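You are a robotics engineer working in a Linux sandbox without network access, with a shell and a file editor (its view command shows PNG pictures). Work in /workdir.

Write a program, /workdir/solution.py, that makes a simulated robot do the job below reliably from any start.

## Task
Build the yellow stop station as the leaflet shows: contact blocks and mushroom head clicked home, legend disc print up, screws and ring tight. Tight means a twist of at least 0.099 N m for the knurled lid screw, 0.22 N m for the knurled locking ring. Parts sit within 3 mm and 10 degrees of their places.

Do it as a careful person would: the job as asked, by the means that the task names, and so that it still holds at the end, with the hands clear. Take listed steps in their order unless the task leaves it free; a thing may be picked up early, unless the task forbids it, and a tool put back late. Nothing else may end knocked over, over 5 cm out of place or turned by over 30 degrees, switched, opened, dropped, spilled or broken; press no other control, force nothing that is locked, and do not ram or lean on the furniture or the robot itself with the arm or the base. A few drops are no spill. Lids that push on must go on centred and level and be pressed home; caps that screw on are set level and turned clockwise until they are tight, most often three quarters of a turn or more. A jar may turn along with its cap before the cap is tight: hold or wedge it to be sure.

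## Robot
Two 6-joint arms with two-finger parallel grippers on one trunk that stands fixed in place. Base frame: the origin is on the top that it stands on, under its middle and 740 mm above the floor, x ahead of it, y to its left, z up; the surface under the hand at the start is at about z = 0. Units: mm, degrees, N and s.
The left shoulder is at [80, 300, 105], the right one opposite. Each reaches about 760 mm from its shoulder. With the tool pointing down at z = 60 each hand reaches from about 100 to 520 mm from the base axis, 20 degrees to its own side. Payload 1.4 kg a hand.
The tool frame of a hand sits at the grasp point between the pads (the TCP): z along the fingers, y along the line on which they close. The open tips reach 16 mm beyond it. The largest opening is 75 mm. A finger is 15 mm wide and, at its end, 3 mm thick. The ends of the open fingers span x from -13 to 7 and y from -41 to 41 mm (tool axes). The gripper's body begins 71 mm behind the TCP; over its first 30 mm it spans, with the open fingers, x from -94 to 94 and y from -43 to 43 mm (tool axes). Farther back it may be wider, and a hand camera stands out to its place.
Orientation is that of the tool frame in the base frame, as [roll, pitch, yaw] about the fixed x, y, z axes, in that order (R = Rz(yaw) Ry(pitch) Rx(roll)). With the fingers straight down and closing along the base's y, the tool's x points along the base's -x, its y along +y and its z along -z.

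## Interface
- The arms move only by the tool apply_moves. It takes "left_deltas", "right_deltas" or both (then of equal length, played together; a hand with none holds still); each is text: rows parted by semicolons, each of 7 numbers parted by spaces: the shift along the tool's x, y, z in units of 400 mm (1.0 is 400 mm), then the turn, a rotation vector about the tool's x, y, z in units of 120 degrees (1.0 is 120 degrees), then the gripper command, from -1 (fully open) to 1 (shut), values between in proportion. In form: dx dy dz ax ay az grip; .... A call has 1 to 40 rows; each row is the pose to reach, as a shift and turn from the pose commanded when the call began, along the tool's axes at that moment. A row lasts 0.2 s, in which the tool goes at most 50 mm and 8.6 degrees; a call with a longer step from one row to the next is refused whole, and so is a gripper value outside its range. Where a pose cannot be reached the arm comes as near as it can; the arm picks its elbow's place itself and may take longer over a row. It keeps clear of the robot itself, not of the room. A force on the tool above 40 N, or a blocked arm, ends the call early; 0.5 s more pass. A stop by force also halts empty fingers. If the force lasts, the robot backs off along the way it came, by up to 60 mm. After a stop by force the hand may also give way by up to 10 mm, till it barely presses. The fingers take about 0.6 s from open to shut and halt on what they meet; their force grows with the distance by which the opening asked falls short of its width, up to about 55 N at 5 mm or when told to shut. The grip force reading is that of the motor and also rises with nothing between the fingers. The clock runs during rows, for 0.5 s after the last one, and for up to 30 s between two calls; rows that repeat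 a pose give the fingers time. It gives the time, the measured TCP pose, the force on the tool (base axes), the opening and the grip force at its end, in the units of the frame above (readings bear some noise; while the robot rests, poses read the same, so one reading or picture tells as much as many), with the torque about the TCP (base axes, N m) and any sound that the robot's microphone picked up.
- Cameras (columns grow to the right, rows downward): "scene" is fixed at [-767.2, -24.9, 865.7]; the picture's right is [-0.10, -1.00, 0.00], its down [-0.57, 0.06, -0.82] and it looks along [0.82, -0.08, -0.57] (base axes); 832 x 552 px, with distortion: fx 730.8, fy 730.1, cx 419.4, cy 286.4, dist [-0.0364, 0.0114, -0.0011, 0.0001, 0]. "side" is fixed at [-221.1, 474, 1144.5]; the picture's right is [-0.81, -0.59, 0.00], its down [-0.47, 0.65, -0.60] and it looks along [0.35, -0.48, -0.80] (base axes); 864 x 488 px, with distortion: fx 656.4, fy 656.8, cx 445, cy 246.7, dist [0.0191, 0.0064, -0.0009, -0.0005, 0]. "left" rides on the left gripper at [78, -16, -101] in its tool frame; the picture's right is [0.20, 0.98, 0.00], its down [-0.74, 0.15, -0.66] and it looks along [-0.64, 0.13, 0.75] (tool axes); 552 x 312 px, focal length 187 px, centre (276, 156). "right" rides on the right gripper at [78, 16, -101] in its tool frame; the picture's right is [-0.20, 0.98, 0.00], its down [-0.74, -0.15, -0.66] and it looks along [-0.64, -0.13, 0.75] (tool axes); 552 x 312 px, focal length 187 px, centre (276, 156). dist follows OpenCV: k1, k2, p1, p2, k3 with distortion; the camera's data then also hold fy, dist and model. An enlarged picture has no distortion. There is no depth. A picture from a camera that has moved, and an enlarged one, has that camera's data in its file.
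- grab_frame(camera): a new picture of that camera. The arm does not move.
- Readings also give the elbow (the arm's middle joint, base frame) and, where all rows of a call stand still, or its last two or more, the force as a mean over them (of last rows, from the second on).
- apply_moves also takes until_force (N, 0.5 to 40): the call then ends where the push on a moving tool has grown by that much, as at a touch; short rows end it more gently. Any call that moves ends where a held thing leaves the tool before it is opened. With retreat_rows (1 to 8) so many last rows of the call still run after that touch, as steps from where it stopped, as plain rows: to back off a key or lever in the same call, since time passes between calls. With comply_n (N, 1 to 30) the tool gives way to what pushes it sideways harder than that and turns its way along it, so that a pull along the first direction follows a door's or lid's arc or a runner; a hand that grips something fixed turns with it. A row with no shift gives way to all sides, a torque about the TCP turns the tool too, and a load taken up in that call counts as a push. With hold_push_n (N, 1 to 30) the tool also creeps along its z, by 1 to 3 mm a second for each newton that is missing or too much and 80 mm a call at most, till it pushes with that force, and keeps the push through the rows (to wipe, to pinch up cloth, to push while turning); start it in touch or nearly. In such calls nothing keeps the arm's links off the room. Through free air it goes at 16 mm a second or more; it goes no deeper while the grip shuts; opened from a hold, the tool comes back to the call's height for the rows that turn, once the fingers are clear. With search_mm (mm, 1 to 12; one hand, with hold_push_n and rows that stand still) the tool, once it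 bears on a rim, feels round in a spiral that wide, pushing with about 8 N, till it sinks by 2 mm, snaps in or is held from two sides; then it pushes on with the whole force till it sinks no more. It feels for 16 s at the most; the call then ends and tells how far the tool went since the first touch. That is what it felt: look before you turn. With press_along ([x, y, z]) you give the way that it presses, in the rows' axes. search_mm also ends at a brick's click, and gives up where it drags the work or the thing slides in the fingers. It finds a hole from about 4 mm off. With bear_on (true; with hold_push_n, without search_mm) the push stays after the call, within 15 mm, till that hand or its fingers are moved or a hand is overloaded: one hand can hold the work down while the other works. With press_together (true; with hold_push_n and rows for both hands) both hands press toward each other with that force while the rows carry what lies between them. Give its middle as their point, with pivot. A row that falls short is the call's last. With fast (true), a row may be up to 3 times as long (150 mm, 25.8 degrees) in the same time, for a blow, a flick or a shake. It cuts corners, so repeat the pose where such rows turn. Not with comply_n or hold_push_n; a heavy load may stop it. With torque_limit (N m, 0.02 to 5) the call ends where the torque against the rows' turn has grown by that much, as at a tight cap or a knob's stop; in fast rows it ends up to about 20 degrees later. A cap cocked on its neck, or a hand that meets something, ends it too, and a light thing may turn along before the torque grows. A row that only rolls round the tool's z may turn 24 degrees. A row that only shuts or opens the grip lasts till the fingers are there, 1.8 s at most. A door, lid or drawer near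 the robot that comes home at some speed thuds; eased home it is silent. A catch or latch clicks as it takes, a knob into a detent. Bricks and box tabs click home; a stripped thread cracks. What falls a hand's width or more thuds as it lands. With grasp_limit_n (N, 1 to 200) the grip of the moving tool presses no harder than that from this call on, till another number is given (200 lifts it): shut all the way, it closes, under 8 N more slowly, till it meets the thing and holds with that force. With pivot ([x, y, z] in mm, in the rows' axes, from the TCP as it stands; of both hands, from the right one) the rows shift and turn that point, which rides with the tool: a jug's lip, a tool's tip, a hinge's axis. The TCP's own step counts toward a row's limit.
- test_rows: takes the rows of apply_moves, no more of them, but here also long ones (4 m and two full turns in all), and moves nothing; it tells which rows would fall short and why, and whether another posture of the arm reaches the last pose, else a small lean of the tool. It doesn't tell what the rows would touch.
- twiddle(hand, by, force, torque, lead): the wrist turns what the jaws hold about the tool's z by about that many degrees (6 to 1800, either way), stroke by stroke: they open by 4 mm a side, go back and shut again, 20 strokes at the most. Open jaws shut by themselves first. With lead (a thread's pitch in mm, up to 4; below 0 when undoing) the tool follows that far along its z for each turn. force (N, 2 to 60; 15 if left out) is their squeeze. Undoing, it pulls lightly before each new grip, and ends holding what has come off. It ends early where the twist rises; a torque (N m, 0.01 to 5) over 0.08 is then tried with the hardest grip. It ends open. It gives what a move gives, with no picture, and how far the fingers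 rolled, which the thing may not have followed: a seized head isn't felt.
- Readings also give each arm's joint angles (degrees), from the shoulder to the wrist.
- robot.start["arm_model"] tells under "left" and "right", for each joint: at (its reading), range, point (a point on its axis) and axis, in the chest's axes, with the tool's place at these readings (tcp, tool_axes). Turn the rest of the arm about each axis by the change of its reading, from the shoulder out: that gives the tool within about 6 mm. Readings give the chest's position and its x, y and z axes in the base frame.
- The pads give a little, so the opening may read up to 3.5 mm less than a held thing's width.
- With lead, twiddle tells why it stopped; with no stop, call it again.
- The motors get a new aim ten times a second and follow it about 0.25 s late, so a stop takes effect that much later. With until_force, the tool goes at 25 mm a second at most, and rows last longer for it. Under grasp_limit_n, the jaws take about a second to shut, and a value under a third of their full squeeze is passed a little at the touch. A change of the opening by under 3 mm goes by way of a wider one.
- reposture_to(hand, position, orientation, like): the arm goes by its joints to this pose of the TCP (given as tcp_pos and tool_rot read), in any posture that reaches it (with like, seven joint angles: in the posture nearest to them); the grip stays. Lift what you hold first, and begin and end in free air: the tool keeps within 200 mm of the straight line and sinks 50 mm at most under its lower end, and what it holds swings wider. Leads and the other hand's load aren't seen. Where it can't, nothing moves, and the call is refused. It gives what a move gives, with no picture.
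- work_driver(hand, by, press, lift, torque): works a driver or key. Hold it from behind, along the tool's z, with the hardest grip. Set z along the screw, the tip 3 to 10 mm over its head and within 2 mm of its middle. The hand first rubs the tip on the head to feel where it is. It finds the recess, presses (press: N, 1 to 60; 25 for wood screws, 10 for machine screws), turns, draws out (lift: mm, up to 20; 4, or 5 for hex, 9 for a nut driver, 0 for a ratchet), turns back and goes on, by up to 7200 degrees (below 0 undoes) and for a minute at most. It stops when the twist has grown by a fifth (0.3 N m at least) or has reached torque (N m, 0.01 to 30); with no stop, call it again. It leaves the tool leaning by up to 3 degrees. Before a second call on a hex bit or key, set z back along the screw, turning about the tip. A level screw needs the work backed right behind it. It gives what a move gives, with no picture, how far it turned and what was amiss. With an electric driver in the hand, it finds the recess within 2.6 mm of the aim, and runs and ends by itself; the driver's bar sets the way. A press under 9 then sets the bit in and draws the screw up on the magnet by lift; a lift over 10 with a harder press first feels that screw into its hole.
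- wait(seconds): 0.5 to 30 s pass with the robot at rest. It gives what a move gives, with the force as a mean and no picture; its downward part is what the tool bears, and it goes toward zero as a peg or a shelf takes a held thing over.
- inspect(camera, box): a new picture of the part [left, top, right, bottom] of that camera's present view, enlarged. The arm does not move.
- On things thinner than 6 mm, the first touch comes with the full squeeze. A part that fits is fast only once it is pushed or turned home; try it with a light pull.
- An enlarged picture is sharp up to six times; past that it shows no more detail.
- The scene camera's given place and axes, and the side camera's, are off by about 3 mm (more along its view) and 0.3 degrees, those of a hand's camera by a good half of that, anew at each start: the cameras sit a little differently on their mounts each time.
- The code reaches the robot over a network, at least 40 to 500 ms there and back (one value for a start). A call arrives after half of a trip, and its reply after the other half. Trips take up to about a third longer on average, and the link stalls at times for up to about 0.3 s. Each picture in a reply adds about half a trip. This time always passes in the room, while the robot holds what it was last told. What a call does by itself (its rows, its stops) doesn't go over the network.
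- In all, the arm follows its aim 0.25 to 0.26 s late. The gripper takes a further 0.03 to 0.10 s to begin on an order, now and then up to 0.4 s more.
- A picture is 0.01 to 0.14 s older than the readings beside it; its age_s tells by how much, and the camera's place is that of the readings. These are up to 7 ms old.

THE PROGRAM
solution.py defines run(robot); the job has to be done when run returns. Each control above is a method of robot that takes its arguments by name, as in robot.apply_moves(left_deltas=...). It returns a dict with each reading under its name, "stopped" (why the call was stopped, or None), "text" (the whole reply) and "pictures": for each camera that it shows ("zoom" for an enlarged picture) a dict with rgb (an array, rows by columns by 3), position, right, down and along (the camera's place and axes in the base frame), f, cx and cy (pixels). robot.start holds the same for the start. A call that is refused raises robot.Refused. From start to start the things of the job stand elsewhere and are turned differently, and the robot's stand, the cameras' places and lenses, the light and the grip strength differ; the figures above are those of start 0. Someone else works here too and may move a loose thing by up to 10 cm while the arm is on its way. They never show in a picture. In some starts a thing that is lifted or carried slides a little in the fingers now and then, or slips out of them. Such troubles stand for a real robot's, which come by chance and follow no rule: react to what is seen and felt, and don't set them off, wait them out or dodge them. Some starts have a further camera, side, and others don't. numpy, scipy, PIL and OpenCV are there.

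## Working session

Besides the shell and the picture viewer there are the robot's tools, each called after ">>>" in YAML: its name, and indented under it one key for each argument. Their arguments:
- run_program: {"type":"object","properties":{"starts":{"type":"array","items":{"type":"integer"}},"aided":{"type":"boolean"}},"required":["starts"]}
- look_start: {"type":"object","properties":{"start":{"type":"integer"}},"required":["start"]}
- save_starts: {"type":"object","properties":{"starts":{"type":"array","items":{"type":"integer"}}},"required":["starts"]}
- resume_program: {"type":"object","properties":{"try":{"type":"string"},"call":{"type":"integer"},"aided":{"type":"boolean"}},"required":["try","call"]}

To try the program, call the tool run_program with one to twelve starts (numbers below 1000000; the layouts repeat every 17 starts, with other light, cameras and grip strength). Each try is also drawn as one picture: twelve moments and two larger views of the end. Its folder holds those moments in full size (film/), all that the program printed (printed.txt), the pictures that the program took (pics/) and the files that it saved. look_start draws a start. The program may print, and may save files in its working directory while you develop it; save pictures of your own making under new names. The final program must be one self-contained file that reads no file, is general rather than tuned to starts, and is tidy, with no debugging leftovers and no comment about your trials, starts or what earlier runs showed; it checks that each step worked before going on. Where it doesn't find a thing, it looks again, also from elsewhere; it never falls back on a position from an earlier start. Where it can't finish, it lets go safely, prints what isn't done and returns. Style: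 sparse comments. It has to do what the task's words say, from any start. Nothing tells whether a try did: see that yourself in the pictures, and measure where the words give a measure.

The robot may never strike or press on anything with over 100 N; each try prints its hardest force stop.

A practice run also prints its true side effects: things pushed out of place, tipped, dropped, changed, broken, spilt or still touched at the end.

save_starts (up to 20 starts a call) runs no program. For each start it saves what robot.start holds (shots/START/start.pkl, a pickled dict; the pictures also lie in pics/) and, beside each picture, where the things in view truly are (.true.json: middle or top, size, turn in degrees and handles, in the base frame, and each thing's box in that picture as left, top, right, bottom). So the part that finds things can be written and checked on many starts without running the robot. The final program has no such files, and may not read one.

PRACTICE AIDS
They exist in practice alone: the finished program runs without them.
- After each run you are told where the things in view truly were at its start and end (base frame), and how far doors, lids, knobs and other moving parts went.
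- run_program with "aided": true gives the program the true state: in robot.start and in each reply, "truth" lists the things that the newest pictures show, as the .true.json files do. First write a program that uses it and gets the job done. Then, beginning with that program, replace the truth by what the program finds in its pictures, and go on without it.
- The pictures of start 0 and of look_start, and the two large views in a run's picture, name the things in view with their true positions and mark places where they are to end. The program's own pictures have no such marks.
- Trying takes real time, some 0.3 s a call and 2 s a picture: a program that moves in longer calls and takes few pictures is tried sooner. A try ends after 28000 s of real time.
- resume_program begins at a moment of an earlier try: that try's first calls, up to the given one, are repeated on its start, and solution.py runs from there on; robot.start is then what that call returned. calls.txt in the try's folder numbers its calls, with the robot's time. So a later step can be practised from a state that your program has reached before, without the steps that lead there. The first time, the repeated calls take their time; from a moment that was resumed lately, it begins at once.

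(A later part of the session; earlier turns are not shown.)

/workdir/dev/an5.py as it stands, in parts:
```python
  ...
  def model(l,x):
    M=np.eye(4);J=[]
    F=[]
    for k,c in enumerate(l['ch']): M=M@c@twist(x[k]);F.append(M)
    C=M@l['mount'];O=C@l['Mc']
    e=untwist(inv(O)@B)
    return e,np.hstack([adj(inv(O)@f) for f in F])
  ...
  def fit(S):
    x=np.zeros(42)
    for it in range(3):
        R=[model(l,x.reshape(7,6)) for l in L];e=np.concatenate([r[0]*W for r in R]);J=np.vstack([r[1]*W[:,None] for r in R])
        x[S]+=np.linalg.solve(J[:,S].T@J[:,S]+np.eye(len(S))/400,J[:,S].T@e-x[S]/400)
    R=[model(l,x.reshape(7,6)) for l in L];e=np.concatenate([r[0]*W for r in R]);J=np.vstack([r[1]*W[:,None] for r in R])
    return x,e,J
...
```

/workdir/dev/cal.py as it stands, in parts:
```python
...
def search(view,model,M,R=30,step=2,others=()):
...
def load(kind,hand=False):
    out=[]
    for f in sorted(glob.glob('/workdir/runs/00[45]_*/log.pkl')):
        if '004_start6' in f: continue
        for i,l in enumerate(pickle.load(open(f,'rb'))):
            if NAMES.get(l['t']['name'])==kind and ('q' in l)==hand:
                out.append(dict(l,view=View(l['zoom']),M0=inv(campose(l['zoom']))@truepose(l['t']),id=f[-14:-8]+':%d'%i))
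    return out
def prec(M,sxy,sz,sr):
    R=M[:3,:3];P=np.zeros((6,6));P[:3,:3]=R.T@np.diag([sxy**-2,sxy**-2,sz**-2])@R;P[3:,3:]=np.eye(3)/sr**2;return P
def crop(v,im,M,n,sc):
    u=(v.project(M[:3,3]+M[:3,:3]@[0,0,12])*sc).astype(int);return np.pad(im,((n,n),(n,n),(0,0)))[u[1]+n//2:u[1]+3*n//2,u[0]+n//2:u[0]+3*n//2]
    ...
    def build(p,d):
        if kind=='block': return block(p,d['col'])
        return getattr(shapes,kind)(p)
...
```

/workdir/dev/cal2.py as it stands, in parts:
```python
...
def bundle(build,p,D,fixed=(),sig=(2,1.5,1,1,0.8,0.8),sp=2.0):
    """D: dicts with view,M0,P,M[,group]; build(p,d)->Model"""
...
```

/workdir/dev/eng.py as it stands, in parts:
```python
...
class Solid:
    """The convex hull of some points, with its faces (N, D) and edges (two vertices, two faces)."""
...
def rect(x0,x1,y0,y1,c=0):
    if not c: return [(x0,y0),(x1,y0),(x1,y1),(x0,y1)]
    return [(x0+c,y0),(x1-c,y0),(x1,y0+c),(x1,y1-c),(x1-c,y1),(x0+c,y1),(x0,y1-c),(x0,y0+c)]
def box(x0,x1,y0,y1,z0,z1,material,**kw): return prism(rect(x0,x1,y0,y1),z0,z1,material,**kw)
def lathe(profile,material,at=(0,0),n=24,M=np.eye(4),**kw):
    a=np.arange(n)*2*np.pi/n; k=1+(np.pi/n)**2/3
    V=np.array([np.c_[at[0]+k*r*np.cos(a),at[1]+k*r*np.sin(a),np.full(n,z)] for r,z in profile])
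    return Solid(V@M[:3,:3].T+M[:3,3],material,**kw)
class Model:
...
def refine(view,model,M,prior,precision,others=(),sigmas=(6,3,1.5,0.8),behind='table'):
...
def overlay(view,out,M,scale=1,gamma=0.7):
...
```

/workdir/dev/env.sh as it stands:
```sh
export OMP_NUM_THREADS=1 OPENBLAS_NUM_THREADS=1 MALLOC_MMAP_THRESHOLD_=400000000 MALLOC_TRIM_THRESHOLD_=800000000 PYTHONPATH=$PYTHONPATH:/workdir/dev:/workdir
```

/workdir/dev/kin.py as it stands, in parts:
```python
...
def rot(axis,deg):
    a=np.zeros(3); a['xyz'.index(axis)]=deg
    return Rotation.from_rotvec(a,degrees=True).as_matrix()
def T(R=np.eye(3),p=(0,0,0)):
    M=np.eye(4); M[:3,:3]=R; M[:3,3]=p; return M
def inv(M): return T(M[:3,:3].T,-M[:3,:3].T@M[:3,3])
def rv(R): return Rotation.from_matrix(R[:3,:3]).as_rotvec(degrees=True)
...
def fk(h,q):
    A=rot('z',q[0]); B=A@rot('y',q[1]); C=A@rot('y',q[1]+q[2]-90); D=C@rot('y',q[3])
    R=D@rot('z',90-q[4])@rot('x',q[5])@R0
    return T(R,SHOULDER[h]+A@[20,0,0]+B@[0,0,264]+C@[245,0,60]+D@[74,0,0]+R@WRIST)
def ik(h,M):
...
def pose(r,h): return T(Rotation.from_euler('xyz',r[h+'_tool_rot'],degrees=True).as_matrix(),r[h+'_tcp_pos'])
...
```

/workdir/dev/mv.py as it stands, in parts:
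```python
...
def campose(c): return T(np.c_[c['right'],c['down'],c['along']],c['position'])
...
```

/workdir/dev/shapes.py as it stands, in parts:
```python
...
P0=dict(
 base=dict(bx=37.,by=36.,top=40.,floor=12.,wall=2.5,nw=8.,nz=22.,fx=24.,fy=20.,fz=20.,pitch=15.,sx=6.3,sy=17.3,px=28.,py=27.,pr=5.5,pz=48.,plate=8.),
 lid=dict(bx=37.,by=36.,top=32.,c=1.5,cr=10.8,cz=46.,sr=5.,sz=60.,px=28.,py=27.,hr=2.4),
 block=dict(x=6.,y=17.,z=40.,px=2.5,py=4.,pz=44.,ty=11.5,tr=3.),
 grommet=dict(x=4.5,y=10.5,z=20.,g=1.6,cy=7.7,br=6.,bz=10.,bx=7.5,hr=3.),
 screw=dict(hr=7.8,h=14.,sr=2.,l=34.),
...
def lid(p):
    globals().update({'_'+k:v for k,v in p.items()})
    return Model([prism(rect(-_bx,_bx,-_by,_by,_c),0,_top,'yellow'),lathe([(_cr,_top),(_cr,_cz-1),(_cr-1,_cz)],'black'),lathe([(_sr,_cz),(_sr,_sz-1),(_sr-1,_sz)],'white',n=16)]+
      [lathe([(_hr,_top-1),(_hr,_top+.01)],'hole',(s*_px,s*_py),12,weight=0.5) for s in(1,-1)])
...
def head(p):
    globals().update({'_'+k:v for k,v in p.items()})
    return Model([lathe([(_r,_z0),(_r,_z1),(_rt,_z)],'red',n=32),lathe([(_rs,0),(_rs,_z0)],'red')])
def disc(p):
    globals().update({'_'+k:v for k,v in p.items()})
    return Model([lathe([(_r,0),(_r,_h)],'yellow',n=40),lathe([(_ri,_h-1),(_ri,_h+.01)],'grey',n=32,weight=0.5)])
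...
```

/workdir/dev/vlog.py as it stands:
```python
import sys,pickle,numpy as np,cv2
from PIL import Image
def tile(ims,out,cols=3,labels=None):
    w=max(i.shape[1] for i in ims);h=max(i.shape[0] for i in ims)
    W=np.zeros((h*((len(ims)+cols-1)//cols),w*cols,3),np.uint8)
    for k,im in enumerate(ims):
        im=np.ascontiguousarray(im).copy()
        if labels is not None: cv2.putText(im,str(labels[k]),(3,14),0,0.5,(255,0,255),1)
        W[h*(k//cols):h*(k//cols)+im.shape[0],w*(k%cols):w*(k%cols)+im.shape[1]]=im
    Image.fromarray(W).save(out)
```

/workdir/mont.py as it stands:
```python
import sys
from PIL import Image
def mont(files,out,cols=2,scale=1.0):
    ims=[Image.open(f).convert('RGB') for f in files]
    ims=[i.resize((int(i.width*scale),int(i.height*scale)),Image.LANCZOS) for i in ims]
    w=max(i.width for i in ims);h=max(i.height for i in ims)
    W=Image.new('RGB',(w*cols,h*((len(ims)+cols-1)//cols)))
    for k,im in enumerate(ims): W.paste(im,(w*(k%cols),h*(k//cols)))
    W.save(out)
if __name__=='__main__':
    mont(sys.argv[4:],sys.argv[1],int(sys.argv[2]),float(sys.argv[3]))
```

View /tmp/a.png

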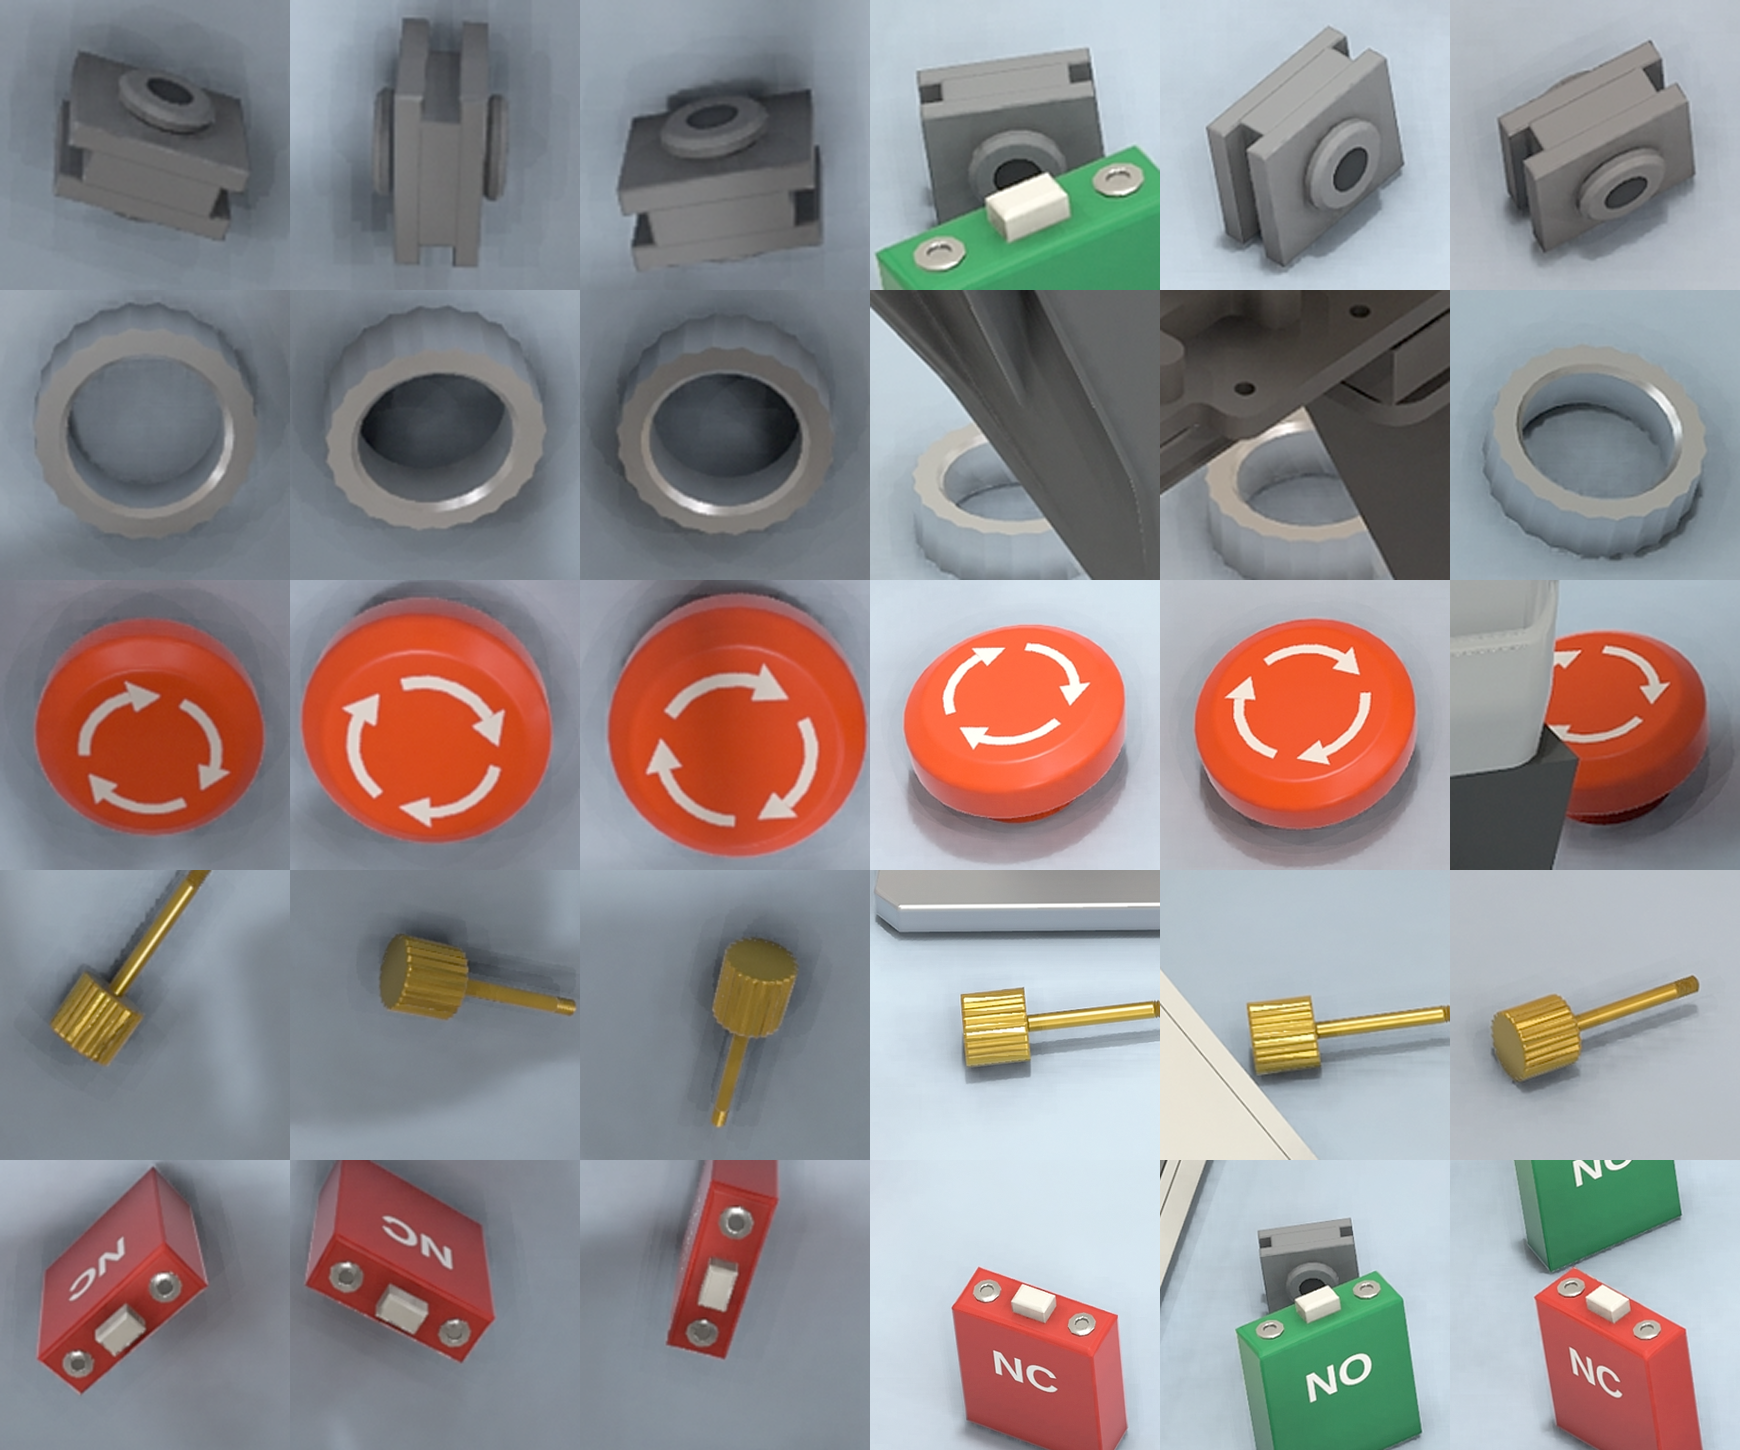

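```bash
cd /workdir; . dev/env.sh; cat > /tmp/t.py <<'EOF'
exec(open('/workdir/dev/an5.py').read().split('for run')[0])
for run in ('007_start4','007_start9','007_start12'):
  L=pickle.load(open(f'/workdir/runs/{run}/fit.pkl','rb'));h=L[0]['h'];L=[l for l in L if l['tag']=='r']
  X=[];Y=[]
  for l in L:
    q=ik(h,l['M']);J=np.array([np.r_[(fk(h,q+d*.01)[:3,3]-fk(h,q)[:3,3])/1000/np.radians(.01),rv(fk(h,q+d*.01)@inv(fk(h,q)))/.01] for d in np.eye(6)])
    Y.append(J@np.r_[l['F'],l['tq']]);X.append(ik(h,l['cmd'])-q)
  X,Y=np.array(X),np.array(Y)
  print(run,[ '%.1f(%.2f)'%(-np.polyfit(np.radians(X[:,j]),Y[:,j],1)[0],np.corrcoef(X[:,j],Y[:,j])[0,1]) for j in range(6)],Y.std(0))
c=L[0]['zoom'];print({k:(list(map(repr,v)) if hasattr(v,'__len__') else v) for k,v in c.items()})
EOF
python3 /tmp/t.py
cat > dev/cal4.py <<'EOF'
from cal2 import *
import eng
def G(p): globals().update({'_'+k:v for k,v in p.items()})
def block2(p,d):
    G(p);return Model([Solid([[(x,y,z) for x,y in rect(-_x+b,_x-b,-_y+b,_y-b)] for z,b in((0,_b),(_b,0),(_z-_t,0),(_z,_t))],d['var']),box(-_px,_px,-_py,_py,_z,_pz,'white')]+[lathe([(_tr,_z),(_tr,_tz)],'alu',(0,s*_ty),12) for s in(1,-1)])
def grommet2(p,d):
    G(p);S=[box(-_g,_g,-_cy,_cy,_z0,_z,'rubber',crease=0.4)]
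    for s in(1,-1):
        M=T(rot('y',90*s),(0,0,_bz))
        S+=[box(s*_g,s*_x,-_y,_y,0,_z,'rubber',crease=0.4),lathe([(_br,_x),(_br,_bx-.8),(_br-.8,_bx)],'rubber',n=16,M=M),lathe([(_hr,_bx-1),(_hr,_bx+.01)],'black',n=12,M=M)]
    return Model(S)
def ring2(p,d):
    G(p);return Model([lathe([(_r,0),(_r,_h-.05)],'table',n=32,crease=.3),lathe([(_r,_h-.05),(_r,_h)],'alu',n=32),lathe([(_ri,_h-1),(_ri,_h+.01)],'table',n=32,weight=.6)])
def head2(p,d):
    G(p);return Model([lathe([(_r0,_z0),(_r,_z0+1),(_r,_z1),(_rt,_z)],'red',n=32),lathe([(_rs,0),(_rs,_z0)],'red')])
def screw2(p,d):
    G(p);return Model([lathe([(_hr,0),(_hr,_h)],'brass'),lathe([(_sr,-_l),(_sr,0)],'brass',n=12)])
def lid2(p,d): return lid(p)
def disc2(p,d): return disc(p)
for kind,p,fx in (('block',dict(x=6,y=17,z=39.5,b=.8,t=.5,px=2.5,py=4,pz=43.5,ty=11.5,tr=3,tz=40.1),()),('grommet',dict(P0['grommet'],x=4.9,g=1.9,z0=2,bx=7),()),('ring',dict(r=15.6,h=10,ri=11.8),()),
   ('head',dict(r0=18.5,r=19.3,z0=10,z1=18,rt=15,z=21.5,rs=11),()),('screw',dict(hr=7.7,h=14,sr=1.9,l=34),()),('lid',dict(P0['lid'],top=34,c=1.85,cr=10.3,cz=48.3,hr=2.2),('bx',))):
    b=globals()[kind+'2'];D=[]
    for d in load(kind)+load(kind,True):
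        v=d['view'];d['P']=prec(d['M0'],10,6,3) if 'q' in d else prec(d['M0'],5,4,0.4);d['var']=None;best=[]
        for var,a in ([('red',0),('green',0)] if kind=='block' else [(None,a) for a in (0,180)] if kind=='screw' else [(None,0)]):
            d['var']=var;m=b(p,d);c=np.array([0,0,-10.]);M0=d['M0']@T(p=c)@T(rot('y',a))@T(p=-c)
            M,s,_,_=refine(v,m,search(v,m,M0,50 if 'q' in d else 30),M0,d['P'],sigmas=(6,4,3,2,1.5));best.append((s,var,M,M0))
        s,d['var'],d['M'],d['M0']=max(best,key=lambda x:x[0])
        if s>.45: D.append(d)
    print(kind,len(D));p=bundle(b,p,D,fx,sig=(3,2,1.5,1,1,.8),sp=1)
    if kind in('ring','grommet'): tile([crop(d['view'],overlay(d['view'],d['out'],d['M'],1),d['M']@T(p=(0,0,-6)),300,1) for d in D[-6:]],f'/tmp/{kind}.png',6)
EOF
python3 dev/cal4.py; python3 mont.py /tmp/a.png 1 1 /tmp/ring.png /tmp/grommet.png
```

```text
007_start4 ['24.2(-0.47)', '-42.4(0.81)', '97.0(-0.90)', '-53.5(0.66)', '-4.3(0.32)', '4.2(-0.30)'] [ 0.31  0.45  1.18  0.71  0.12  0.10]
007_start9 ['29.4(-0.64)', '-32.1(0.76)', '89.3(-0.92)', '-58.1(0.60)', '-5.0(0.43)', '4.2(-0.33)'] [ 0.30  0.41  1.15  0.70  0.13  0.11]
007_start12 ['27.7(-0.51)', '-23.0(0.71)', '75.3(-0.89)', '-20.9(0.38)', '-8.6(0.41)', '3.4(-0.33)'] [ 0.28  0.31  1.04  0.56  0.15  0.09]
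{'position': ['np.float64(255.4)', 'np.float64(-222.5)', 'np.float64(228.8)'], 'right': ['np.float64(0.788)', 'np.float64(0.5089)', 'np.float64(0.3466)'], 'down': ['np.float64(0.4027)', 'np.float64(-0.8518)', 'np.float64(0.3352)'], 'along': ['np.float64(0.4658)', 'np.float64(-0.1245)', 'np.float64(-0.8761)'], 'f': 394.9, 'cx': 340.3, 'cy': 324.6, 'age_s': 0.104}
block 27
x=5.82(0.02) y=16.82(0.03) z=39.83(0.46) b=0.61(0.48) t=1.10(0.07) px=2.62(0.03) py=4.04(0.04) pz=43.19(0.46) ty=11.51(0.03) tr=2.90(0.03) tz=40.23(0.46)
support [0.73 0.81 0.95 0.97]
grommet 14
x=4.89(0.03) y=10.49(0.03) z=18.74(0.10) g=1.92(0.05) cy=7.73(0.08) br=6.00(0.14) bz=9.60(0.14) bx=7.56(0.07) hr=2.78(0.09) z0=1.89(0.48)
support [0.67 0.77 0.9  0.94]
ring 7
r=15.66(0.06) h=9.95(0.19) ri=10.90(0.07)
support [0.59 0.66 0.82 0.88]
head 9
r0=18.73(0.11) r=19.09(0.06) z0=10.21(0.51) z1=17.68(0.50) rt=14.98(0.80) z=21.47(0.75) rs=11.25(0.42)
support [0.57 0.79 0.87 0.9 ]
screw 17
hr=7.71(0.03) h=13.63(0.07) sr=1.70(0.02) l=33.54(0.12)
support [0.83 0.87 0.93 0.95]
lid 7
by=35.93(0.04) top=33.90(0.14) c=1.84(0.11) cr=10.28(0.05) cz=48.30(0.15) sr=4.98(0.05) sz=59.46(0.18) px=28.03(0.16) py=27.00(0.14) hr=2.10(0.10)
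support [0.89 0.9  0.93 0.95]
```

View /tmp/a.png

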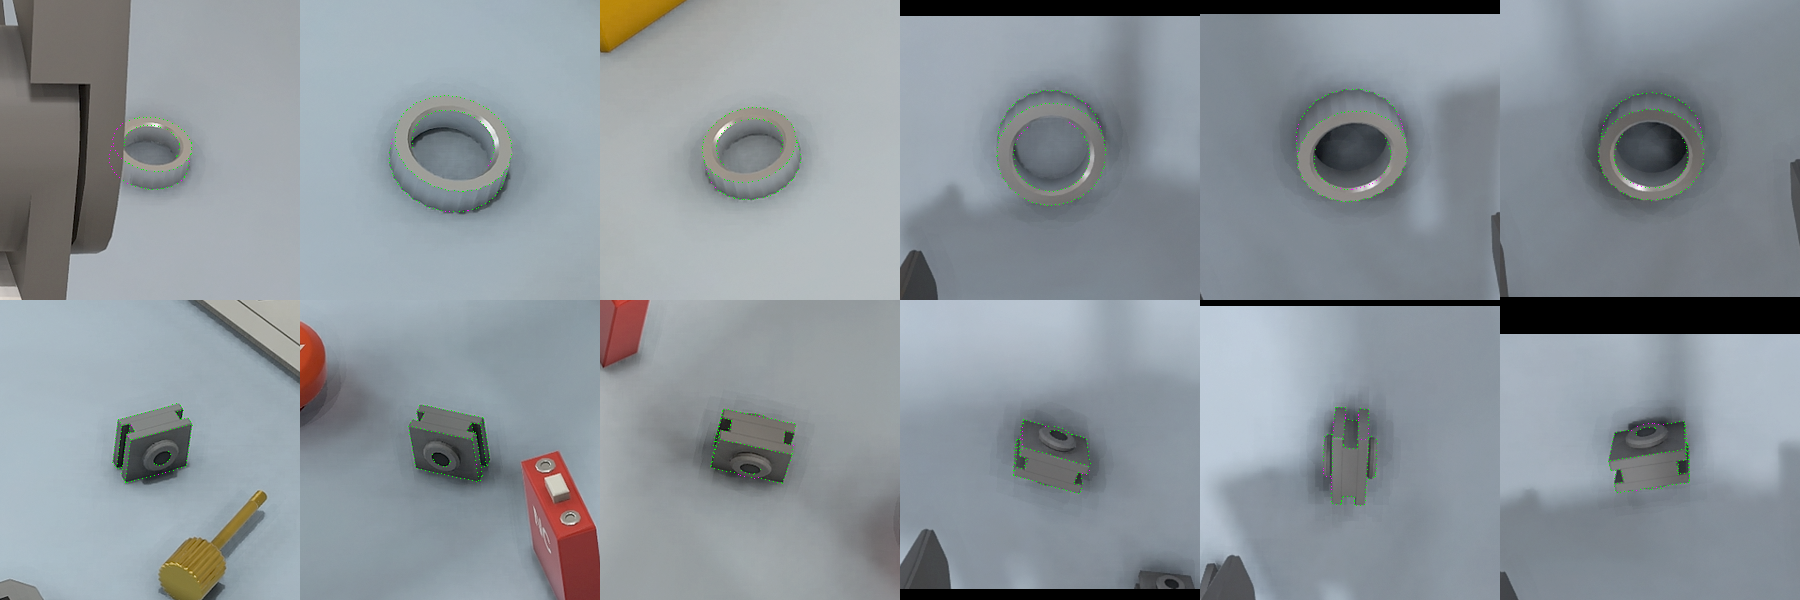

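```bash
cd /workdir; mkdir -p src
cat > build.py <<'EOF'
import sys,glob,re
final='final' in sys.argv
files=sorted(glob.glob('/workdir/src/[a-y]_*.py'))
extra=[a for a in sys.argv[1:] if a.endswith('.py')]
text='\n\n'.join(open(f).read().rstrip('\n')+'\n' for f in files+([] if final else ['/workdir/src/z_debug.py'])+extra)
if final: text=''.join(l for l in text.splitlines(True) if not l.rstrip().endswith('#dbg'))
open('/workdir/dev/sol.py' if 'lib' in sys.argv else '/workdir/solution.py','w').write(text)
if 'lib' not in sys.argv and not final and not extra: open('/workdir/dev/sol.py','w').write(text)
compile(text,'solution','exec');print(len(text.splitlines()),'lines')
EOF
cat > src/a_geometry.py <<'EOF'
"""Assembles the stop station: contact blocks, grommets, lid, screws, legend disc, ring and mushroom head.

Parts are located by fitting their outlines to pictures. Every fit also refines one Kalman filter that holds the
parts' poses together with the errors of the arms and cameras. Units are mm, degrees and N.
"""
import itertools

import cv2
import numpy as np
from scipy.spatial import ConvexHull
from scipy.spatial.transform import Rotation

# ---------------------------------------------------------------------------------------------- geometry

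inv, norm = np.linalg.inv, np.linalg.norm


def turn(axis, degrees):
    a, i = np.radians(degrees), "xyz".index(axis)
    j, k = (i + 1) % 3, (i + 2) % 3
    M = np.zeros(np.shape(a) + (4, 4))
    M[..., i, i] = M[..., 3, 3] = 1
    M[..., j, j] = M[..., k, k] = np.cos(a)
    M[..., k, j], M[..., j, k] = np.sin(a), -np.sin(a)
    return M


def shift(x=0.0, y=0.0, z=0.0):
    M = np.tile(np.eye(4), np.broadcast(x, y, z).shape + (1, 1))
    M[..., 0, 3], M[..., 1, 3], M[..., 2, 3] = x, y, z
    return M


def frame(axes, origin):
    return np.r_[np.c_[axes, origin], [[0, 0, 0, 1]]]


def twist(x):
    return frame(Rotation.from_rotvec(x[3:], degrees=True).as_matrix(), x[:3])


def untwist(M):
    return np.r_[M[:3, 3], Rotation.from_matrix(M[:3, :3]).as_rotvec(degrees=True)]


def adjoint(M):
    A = np.kron(np.eye(2), M[:3, :3])
    A[:3, 3:] = np.radians(np.cross(M[:3, 3], M[:3, :3].T).T)
    return A


def move(M, points):
    return np.asarray(points) @ np.swapaxes(M[..., :3, :3], -1, -2) + M[..., None, :3, 3]


def blend(a, b, share):
    return a @ twist(share * untwist(inv(a) @ b))


def spread(pose, across, up, tilt, yaw):
    """Covariance, in a pose's own axes, of errors that are given about the vertical."""
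    R = np.kron(np.eye(2), pose[:3, :3])
    return R.T @ np.diag(np.square([across, across, up, tilt, tilt, yaw])) @ R


SHOULDER = {"left": np.array([60.0, 300, 105]), "right": np.array([60.0, -300, 105])}
LOWEST, HIGHEST = np.array([-148.0, -88, 2, -88, 2, -118]), np.array([148.0, 118, 175, 88, 178, 118])
JOINT_AXES = np.array([[0, 0, 1], [0, 1, 0], [0, 1, 0], [0, 1, 0], [0, 0, -1], [1, 0, 0]])
FLANGE = turn("y", 90) @ shift(44, 0, 166.2)


def links(side, q):
    """The frames of the six joints and of the tool."""
    q = np.moveaxis(q, -1, 0)
    steps = [shift(*SHOULDER[side]) @ turn("z", q[0]), shift(20) @ turn("y", q[1]),
             shift(z=264) @ turn("y", q[2] - 90), shift(245, 0, 60) @ turn("y", q[3]),
             shift(74) @ turn("z", 90 - q[4]), turn("x", q[5]), FLANGE]
    return np.stack(list(itertools.accumulate(steps, np.matmul)), -3)


def forward(side, q):
    return links(side, q)[..., 6, :, :]


def inverse(side, pose):
    """Joint angles for tool poses; nan where they are out of reach."""
    wrist = pose @ inv(FLANGE)
    x, y, z = np.moveaxis(wrist[..., :3, 3] - SHOULDER[side], -1, 0)
    swing = np.degrees(np.arctan2(y, x))
    L = turn("z", -swing) @ wrist
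    aside = np.degrees(np.arcsin(np.clip(L[..., 1, 0], -1, 1)))
    pitch = (np.degrees(np.arctan2(-L[..., 2, 0], L[..., 0, 0])) + 90) % 360 - 90
    roll = np.degrees(np.arctan2(-L[..., 1, 2], L[..., 1, 1]))
    out, up = np.hypot(x, y) - 20 - 74 * np.cos(np.radians(pitch)), z + 74 * np.sin(np.radians(pitch))
    span, fore = np.hypot(out, up), np.hypot(245, 60)
    with np.errstate(invalid="ignore"):
        shoulder = np.degrees(np.arctan2(out, up) - np.arccos((span**2 + 264**2 - fore**2) / (2 * span * 264)))
        elbow = 180 - np.degrees(np.arccos((264**2 + fore**2 - span**2) / (2 * 264 * fore)) - np.arctan2(60, 245))
    return np.stack([swing, shoulder, elbow, pitch + 90 - shoulder - elbow, 90 - aside, roll], -1)


def jacobian(side, q, pose):
    """How a frame carried by the tool shifts and turns, in its own axes, per degree of each joint."""
    return np.stack([adjoint(inv(pose) @ F)[:, 3:] @ a for F, a in zip(links(side, q), JOINT_AXES)], 1)
EOF
cat > src/b_shapes.py <<'EOF'
# ---------------------------------------------------------------------------------------------- shapes

COLOURS = dict(table=(120, 138, 155), black=(20, 20, 20), white=(165, 160, 150), steel=(125, 121, 118),
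               red=(160, 28, 28), green=(20, 95, 50), yellow=(200, 135, 2), brass=(130, 90, 15), rubber=(66, 66, 67),
               finger=(45, 45, 45), grey=(95, 95, 98), hole=(25, 18, 8), shade=(70, 68, 64), unknown=(0, 0, 0))
MATERIAL = {name: i for i, name in enumerate(COLOURS)}


class Solid:
    """The convex hull of some points. weight and crease tell how far its outline and its folds can be trusted."""

    def __init__(self, points, material, weight=1.0, crease=0.0):
        self.points = np.array(points, float).reshape(-1, 3)
        self.material, self.weight, self.crease = material, weight, crease
        hull = ConvexHull(self.points)
        planes, face = np.unique(hull.equations.round(5) + 0.0, axis=0, return_inverse=True)
        self.normals, self.offsets, face = planes[:, :3], -planes[:, 3], face.ravel()
        edges = np.concatenate([np.c_[hull.simplices[:, k - 1], hull.simplices[:, k - 2], face,
                                      face[hull.neighbors[:, k]]] for k in range(3)])
        self.edges = edges[edges[:, 2] < edges[:, 3]]

    def moved(self, pose, weight=1.0):
        return Solid(move(pose, self.points), self.material, self.weight * weight, self.crease)


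def outline_at(z, x0, x1, y0, y1, cut=0.0):
    corners = itertools.product(((x0, 1), (x1, -1)), ((y0, 1), (y1, -1)))
    return [p for (x, i), (y, j) in corners for p in ((x + i * cut, y, z), (x, y + j * cut, z))]


def box(x0, x1, y0, y1, z0, z1, material, cut=0.0, **trust):
    return Solid([outline_at(z, x0, x1, y0, y1, cut) for z in (z0, z1)], material, **trust)


def lathe(profile, material, at=np.eye(4), sides=24, **trust):
    a, grow = np.arange(sides) * 2 * np.pi / sides, 1 + (np.pi / sides)**2 / 3
    rings = [np.c_[grow * r * np.cos(a), grow * r * np.sin(a), np.full(sides, z)] for r, z in profile]
    return Solid(move(at, rings), material, **trust)


def cylinder(radius, z0, z1, material, at=np.eye(4), sides=24, **trust):
    return lathe([(radius, z0), (radius, z1)], material, at, sides, **trust)


class Model:
    def __init__(self, solids):
        self.solids = solids
        first = np.cumsum([(0, 0)] + [(len(s.points), len(s.normals)) for s in solids], 0)
        self.points = np.concatenate([s.points for s in solids])
        self.normals = np.concatenate([s.normals for s in solids])
        self.offsets = np.concatenate([s.offsets for s in solids])
        self.edges = np.concatenate([s.edges + k.repeat(2) for s, k in zip(solids, first)])
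        self.owner = np.repeat(np.arange(len(solids)), [len(s.edges) for s in solids])
        self.centres = np.array([s.points.mean(0) for s in solids])
        self.radii = np.array([norm(s.points - c, axis=1).max() for s, c in zip(solids, self.centres)])
        self.material = np.array([MATERIAL[s.material] for s in solids])
        self.weight, self.crease = np.array([(s.weight, s.crease) for s in solids]).T
        self.middle = (self.points.min(0) + self.points.max(0)) / 2

    def cast(self, pose, rays):
        """Depth, solid and face normal that each camera ray meets first."""
        eye, ways = inv(pose)[:3, 3], rays @ pose[:3, :3]
        depth, solid, normal = np.full(len(rays), np.inf), np.full(len(rays), -1), np.zeros((len(rays), 3))
        centres = self.centres - eye
        near = (centres**2).sum(1) - (ways @ centres.T)**2 / (ways**2).sum(1)[:, None] < self.radii**2
        for i in np.flatnonzero(near.any(0)):
            s, k = self.solids[i], np.flatnonzero(near[:, i])
            slope = ways[k] @ s.normals.T
            t = (s.offsets - s.normals @ eye) / np.where(slope == 0, 1e-12, slope)
            entries = np.where(slope < 0, t, -np.inf)
            entry = entries.max(1)
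            hit = (entry > 0) & (entry < np.where(slope >= 0, t, np.inf).min(1)) & (entry < depth[k] - 1e-4)
            depth[k[hit]], solid[k[hit]], normal[k[hit]] = entry[hit], i, s.normals[entries.argmax(1)[hit]]
        return depth, solid, normal


def base_solids():
    solids = [box(-70, 70, -60, 60, 0, 8, "steel", 6, weight=0), box(-36, 36, -35, 35, 8, 11.2, "black", weight=0)]
    ribs = [((-26.3, 26.3, 17.2, 20.25), (-27.2, 27.2, 18.5, 21.15)),
            ((23.15, 26.3, -20.25, 20.25), (24.45, 27.2, -21.15, 21.15)),
            ((6.15, 10.85, -19.2, 19.2), (7.45, 9.55, -18.2, 18.2))]
    for foot, top in ribs:
        solids += [box(*foot, 11.2, 16.8, "shade", weight=0.3),
                   Solid([outline_at(16.8, *foot), outline_at(18, *top)], "white")]
    solids += [box(-37, 37, 33.2, 36, 8, 40, "black"), box(34.2, 37, -8.3, 8.3, 8, 22, "black")]
    for s in (1, -1):
        solids += [box(34.2, 37, s * 8.3, s * 33.2, 8, 40, "black"),
                   lathe([(5.25, 11), (5.25, 44.3), (4.2, 45.3)], "black", shift(28, s * 27), 12)]
    return solids + [s.moved(turn("z", 180)) for s in solids[2:]]


def block_solids(colour):
    body = [outline_at(z, -5.82 + b, 5.82 - b, -16.82 + b, 16.82 - b) for z, b in ((0, 0), (38.7, 0), (39.8, 1.1))]
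    return [Solid(body, colour), box(-2.6, 2.6, -4, 4, 39.8, 43.2, "white")] + [
        cylinder(2.9, 39.8, 40.2, "steel", shift(y=y), 12) for y in (11.5, -11.5)]


def grommet_solids():
    boss = shift(z=9.6) @ turn("y", 90)
    half = [box(1.9, 4.9, -10.5, 10.5, 0, 18.8, "rubber", crease=0.4),
            lathe([(6, 4.9), (6, 6.75), (5.2, 7.55)], "rubber", boss, 16), cylinder(2.8, 6.5, 7.56, "black", boss, 12)]
    return [box(-1.9, 1.9, -7.7, 7.7, 1.9, 18.8, "rubber", crease=0.4)] + half + [s.moved(turn("z", 180)) for s in half]


def lid_solids():
    return [box(-37, 37, -35.95, 35.95, 0, 33.95, "yellow", 1.85),
            lathe([(10.3, 33.95), (10.3, 47.3), (9.3, 48.3)], "black"),
            lathe([(5, 48.3), (5, 58.5), (4, 59.5)], "white", sides=16)] + [
        cylinder(2.1, 33, 33.96, "hole", shift(s * 28, s * 27), 12, weight=0.5) for s in (1, -1)]


def screw_solids():
    return [cylinder(7.7, 0, 13.65, "brass"), cylinder(1.7, -33.55, 0, "brass", sides=12)]


def disc_solids():
    return [cylinder(28.3, 0, 2, "yellow", sides=40), cylinder(11.1, 1, 2.01, "unknown", sides=32, weight=0.5)]


def ring_solids():
    return [cylinder(15.65, 0, 9.9, "table", sides=32, crease=0.3), cylinder(15.65, 9.9, 9.95, "steel", sides=32),
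            cylinder(10.9, 9, 9.96, "table", sides=32, weight=0.6)]


def head_solids():
    return [lathe([(18.7, 10.2), (19.1, 11.2), (19.1, 17.7), (15, 21.5)], "red", sides=32),
            cylinder(11.2, 0, 10.2, "red")]


def holder_solids():
    return [box(-80, 80, -20, 20, 0, 18, "grey", 4, crease=0.5)] + [
        cylinder(2.6, 17, 18.01, "black", shift(x), 12) for x in (-65, -25)]


def finger_model(gap):
    sections = [[(6, 0, 12.3), (6.1, 2.75, 12.3), (-6.1, 1.5, 12.3), (-6.1, 0, 12.3)],
                [(6, 0.65, -13.6), (5.95, 7.4, -13.6), (-28, 3.6, -13.6), (-28, 0.6, -13.6)],
                [(6, 3.7, -55), (6.5, 24.2, -55), (-73, 11, -55), (-73, 5, -55)]]
    sections = np.array(sections) + [0, gap / 2, 0]
    fingers = [Solid(sections[k:k + 2] * [1, s, 1], "finger") for k in (0, 1) for s in (1, -1)]
    return Model(fingers + [box(-94, 10, -62, 62, -95, -55, "finger", weight=0)])
EOF
cat > src/c_vision.py <<'EOF'
# ---------------------------------------------------------------------------------------------- outline fitting


def features(rgb):
    """Log brightness and two colour opponents, which shadows leave nearly unchanged."""
    r, g, b = np.moveaxis(np.asarray(rgb, np.float32), -1, 0)
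    total = r + g + b + 60
    return np.stack([np.log(0.3 * r + 0.59 * g + 0.11 * b + 15), 4 * (r - g) / total, 2 * (r + g - 2 * b) / total], -1)


def expected_contrasts():
    f = features(list(COLOURS.values()))
    steps = f[:, None] - f[None]
    steps[..., 0] = np.sign(steps[..., 0]) * np.maximum(abs(steps[..., 0]) - 0.3, 0)
    return steps


CONTRAST = expected_contrasts()


def picture_pose(picture):
    axes = Rotation.from_matrix(np.c_[picture["right"], picture["down"], picture["along"]]).as_matrix()
    return frame(axes, picture["position"])


class View:
    def __init__(self, picture):
        self.rgb, self.focal = picture["rgb"], picture["f"]
        self.centre, self.size = np.array([picture["cx"], picture["cy"]]) - 0.5, np.array(self.rgb.shape[1::-1])
        self.features = cv2.GaussianBlur(features(self.rgb), (0, 0), 0.7)

    def project(self, points):
        return points[..., :2] / np.maximum(points[..., 2:], 1) * self.focal + self.centre

    def rays(self, pixels):
        return np.c_[(pixels - self.centre) / self.focal, np.ones(len(pixels))]

    def sample(self, pixels):
        u, v = np.moveaxis(pixels.astype(np.float32), -1, 0)
        return cv2.remap(self.features, u, v, cv2.INTER_LINEAR, borderMode=cv2.BORDER_REPLICATE)


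class Outline:
    """Points on the edges of a model that a view should show, each with the contrast to expect there."""

    def __init__(self, view, model, pose, others, behind, spacing=4.0):
        self.view, edges, owner = view, model.edges, model.owner
        facing = model.normals @ inv(pose)[:3, 3] > model.offsets
        a, b = facing[edges[:, 2]], facing[edges[:, 3]]
        sharp = (model.normals[edges[:, 2]] * model.normals[edges[:, 3]]).sum(1) < 0.6
        corners = move(pose, model.points)
        e = np.flatnonzero(((a != b) | (a & b & sharp & (model.crease[owner] > 0))) & (model.weight[owner] > 0)
                           & (corners[edges[:, :2], 2].min(1) > 20))
        along = view.project(corners[edges[e, 1]]) - view.project(corners[edges[e, 0]])
        length = np.minimum(norm(along, axis=1), 2000) + 1e-9
        marks = np.arange(spacing / 2, length.sum(), spacing)
        k = np.searchsorted(np.cumsum(length), marks)
        rest, e = ((np.cumsum(length)[k] - marks) / length[k])[:, None], e[k]
        points, solid = model.points[edges[e, 0]] * rest + model.points[edges[e, 1]] * (1 - rest), owner[e]
        pixels, normals = view.project(move(pose, points)), along[k, ::-1] * [1, -1] / norm(along[k], axis=1)[:, None]
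        normals *= np.sign(((pixels - view.project(move(pose, model.centres))[solid]) * normals).sum(1))[:, None]

        rays = view.rays(np.r_[pixels - 1.2 * normals, pixels + 1.2 * normals])
        depth, hit, face = model.cast(pose, rays)
        material = np.where(hit < 0, MATERIAL[behind], model.material[hit])
        for other, other_pose in others:
            other_depth, other_hit, _ = other.cast(other_pose, rays)
            nearer = other_depth < depth
            depth[nearer], hit[nearer], material[nearer] = other_depth[nearer], -1, other.material[other_hit[nearer]]
        material[material == MATERIAL["table"]] = MATERIAL[behind]
        (inner, outer), depth, face = material.reshape(2, -1), np.minimum(depth, 1e6).reshape(2, -1), np.split(face, 2)
        shown = (hit[:len(e)] == solid) & (depth[1] > move(pose, points)[:, 2] - 2.5)
        shown &= ((pixels > 3) & (pixels < view.size - 4)).all(1)
        folded = ((face[0] * face[1]).sum(1) < 0.6) | (abs(depth[0] - depth[1]) > 2.5)
        free = (inner == outer) | (inner == MATERIAL["unknown"]) | (outer == MATERIAL["unknown"])
        contrast = CONTRAST[outer, inner]
        size = norm(contrast, axis=1)
        weight = model.weight[solid] * np.where(inner == outer, model.crease[solid] * folded,
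                                                np.where(free, 0.6, np.minimum(size / 0.4, 1)))
        k = shown & (weight > 0.05)
        self.points, self.normals, self.weight, self.free = points[k], normals[k], weight[k], free[k]
        self.contrast = contrast[k] / (size[k, None] + 1e-9)
        self.level = np.where(self.free, 0.03, np.clip(0.05 * size[k], 0.022, 0.07))

    def pixels(self, pose):
        return self.view.project(move(pose, self.points))

    def response(self, gradient):
        signed = np.maximum((gradient * self.contrast[:, None]).sum(2), 0)
        return np.where(self.free[:, None], norm(gradient, axis=2), signed) / self.level[:, None]

    def best_slide(self, pose, reach):
        """The pose slid across the picture, by up to reach pixels, to where the edges match best."""
        step = max(2.0, reach / 18)
        grid = np.arange(-np.ceil(reach / step), np.ceil(reach / step) + 1) * step
        slides = np.stack(np.meshgrid(grid, grid), -1).reshape(-1, 2)
        at, out = self.pixels(pose)[:, None] + slides, 0.75 * step * self.normals[:, None]
        r = self.response((self.view.sample(at + out) - self.view.sample(at - out)) / 3)
        score = self.weight @ (r * r / (1 + r * r)) * (1 - 0.15 * (slides**2).sum(1) / reach**2)
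        return shift(*slides[score.argmax()] * move(pose, self.points)[:, 2].mean() / self.view.focal) @ pose

    def find_edges(self, pose, reach):
        pixels, steps = self.pixels(pose), np.arange(-reach - 1.0, reach + 2)
        profile = self.view.sample(pixels[:, None] + steps[:, None] * self.normals[:, None])
        r = self.response((profile[:, 2:] - profile[:, :-2]) / 2)
        a, b, c = r[:, :-2], r[:, 1:-1], r[:, 2:]
        peaks = np.where((b > a) & (b >= c) & (b > 0.4), b, 0)
        k = np.argsort(-peaks, 1)[:, :4]
        a, b, c, height = (np.take_along_axis(x, k, 1) for x in (a, b, c, peaks))
        fine = np.clip((a - c) / (2 * np.minimum(a - 2 * b + c, -1e-6)), -0.5, 0.5)
        self.found = (pixels * self.normals).sum(1)[:, None] + steps[2:-2][k] + fine
        self.strength = height**2 / (1 + height**2) * np.sqrt(height / (height[:, :1] + 1e-9))

    def misses(self, pose):
        return self.found - (self.pixels(pose) * self.normals).sum(1)[:, None]

    def pull(self, pose, sigma):
        """Information matrix and vector of the found edges, for a twist of the model in its own axes."""
        miss, X = self.misses(pose), move(pose, self.points)
        share = self.strength * np.exp(-0.5 * (miss / sigma)**2)
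        total = share.sum(1)
        weight = self.weight * total / (total + 0.15) / (4 * sigma**2)
        slide = np.c_[self.normals, -(self.normals * X[:, :2]).sum(1) / X[:, 2]] * (self.view.focal / X[:, 2:])
        J = np.c_[slide @ pose[:3, :3], np.radians(np.cross(self.points, slide @ pose[:3, :3]))]
        return J.T @ (J * weight[:, None]), J.T @ (weight * (share * miss).sum(1) / (total + 1e-12))

    def support(self, pose):
        matched = (self.strength * np.exp(-0.5 * (self.misses(pose) / 1.5)**4)).max(1)
        return float(matched @ self.weight / self.weight.sum())


class Fit:
    """A model's pose in a view, from a guess and its covariance. support is the share of its outline found."""

    def __init__(self, view, model, guess, covariance, others=(), behind="table", start=None):
        self.guess, self.pose, self.support, self.length = guess, guess if start is None else start, 0.0, 0.0
        self.covariance, precision = covariance, inv(covariance)
        middle = guess @ shift(*model.middle)
        ray, scale = middle[:3, 3] @ guess[:3, :3], view.focal / max(middle[2, 3], 20)
        bias = np.diag(np.square([0.1, 0.1, 0.1, 0.3, 0.3, 0.3]))
        bias[:3, :3] += np.outer(ray, ray) * 0.004**2
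        across = np.eye(2, 3) @ (np.eye(3) - np.outer(middle[:3, 3], [0, 0, 1]) / middle[2, 3]) @ guess[:3, :3]
        across = across @ adjoint(shift(*-model.middle))[:3]
        reach = 3 * scale * np.sqrt(np.linalg.eigvalsh(across @ covariance @ across.T)[-1])
        for sigma in ([None] if reach > 5 and start is None else []) + [4, 2.5, 1.5, 0.8]:
            self.outline = Outline(view, model, self.pose, others, behind, 4.0 if sigma else 6.0)
            if len(self.outline.points) < 8:
                return
            if sigma is None:
                self.pose = self.outline.best_slide(self.pose, reach)
                continue
            self.outline.find_edges(self.pose, int(2.5 * sigma + 2))
            for _ in range(4):
                H, g = self.outline.pull(self.pose, sigma)
                temper = inv(np.eye(6) + H @ bias)
                self.covariance = inv(temper @ H + precision)
                self.pose = self.pose @ twist(self.covariance @ (g + precision @ untwist(inv(self.pose) @ guess))
                                              if False else
                                              self.covariance @ (temper @ g + precision @ untwist(inv(self.pose) @ guess)))
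        self.support, self.length = self.outline.support(self.pose), 4 * self.outline.weight.sum() / scale
        error = untwist(inv(guess) @ self.pose)
        self.surprise = np.sqrt(error @ precision @ error)
EOF
python3 - <<'EOF'
s=open('/workdir/src/c_vision.py').read()
a=s.index("                self.pose = self.pose @ twist(self.covariance @ (g +");b=s.index("        self.support, self.length = self.outline.support")
s=s[:a]+"""                back = untwist(inv(self.pose) @ guess)
                self.pose = self.pose @ twist(self.covariance @ (temper @ g + precision @ back))
"""+s[b:]
open('/workdir/src/c_vision.py','w').write(s)
EOF
cat > /tmp/t.py <<'EOF'
from mv import *
import cv2
from vlog import tile
exec(open('src/a_geometry.py').read())
import kin
q=np.array([20,10,100,60,70,30.]);print(abs(forward('right',q)-kin.fk('right',q)).max(),inverse('right',forward('right',np.array([q,q+5]))))
ims=[]
for s,cam in ((0,'side'),(9,'side'),(4,'side'),(9,'scene'),(12,'side'),(3,'scene')):
  st=pickle.load(open(f'shots/{s}/start.pkl','rb'));c=st['pictures'][cam]
  K=np.array([[c['f'],0,c['cx']],[0,c['fy'],c['cy']],[0,0,1]]);C=inv(campose(c));im=c['rgb'].copy()
  def ball(p,r):
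    u=cv2.projectPoints(np.array([p],float),cv2.Rodrigues(C[:3,:3])[0],C[:3,3],K,np.array(c['dist'],float))[0][0,0];z=(C@np.r_[p,1])[2]
    cv2.circle(im,tuple(u.astype(int).tolist()),int(r*c['f']/z),(255,0,0),1)
  for h in('left','right'):
    F=links(h,inverse(h,pose(st,h)))
    for k,p,r in [(0,(0,0,-60),40),(1,(0,0,0),50),(1,(0,0,90),38),(1,(0,0,180),38),(2,(0,0,0),48),(2,(45,0,55),45),(2,(120,0,60),30),(2,(180,0,60),30),(3,(0,0,0),38),(4,(0,0,0),36),(4,(0,0,40),38),(6,(-44,0,-120),36),(6,(84,16 if h=='right' else -16,-107),20)]:
        ball(move(F[k],[p])[0],r)
  for p,r in [((0,0,25),58),((0,0,80),45),((-45,0,200),28),((-110,0,350),28),((-175,0,500),30)]: ball(p,r)
  ims.append(im)
tile(ims,'/tmp/a.png',2)
EOF
. dev/env.sh; python3 /tmp/t.py
```

```text
4.263256414560601e-14 [[ 20.  10. 100.  60.  70.  30.]
 [ 25.  15. 105.  65.  75.  35.]]
```

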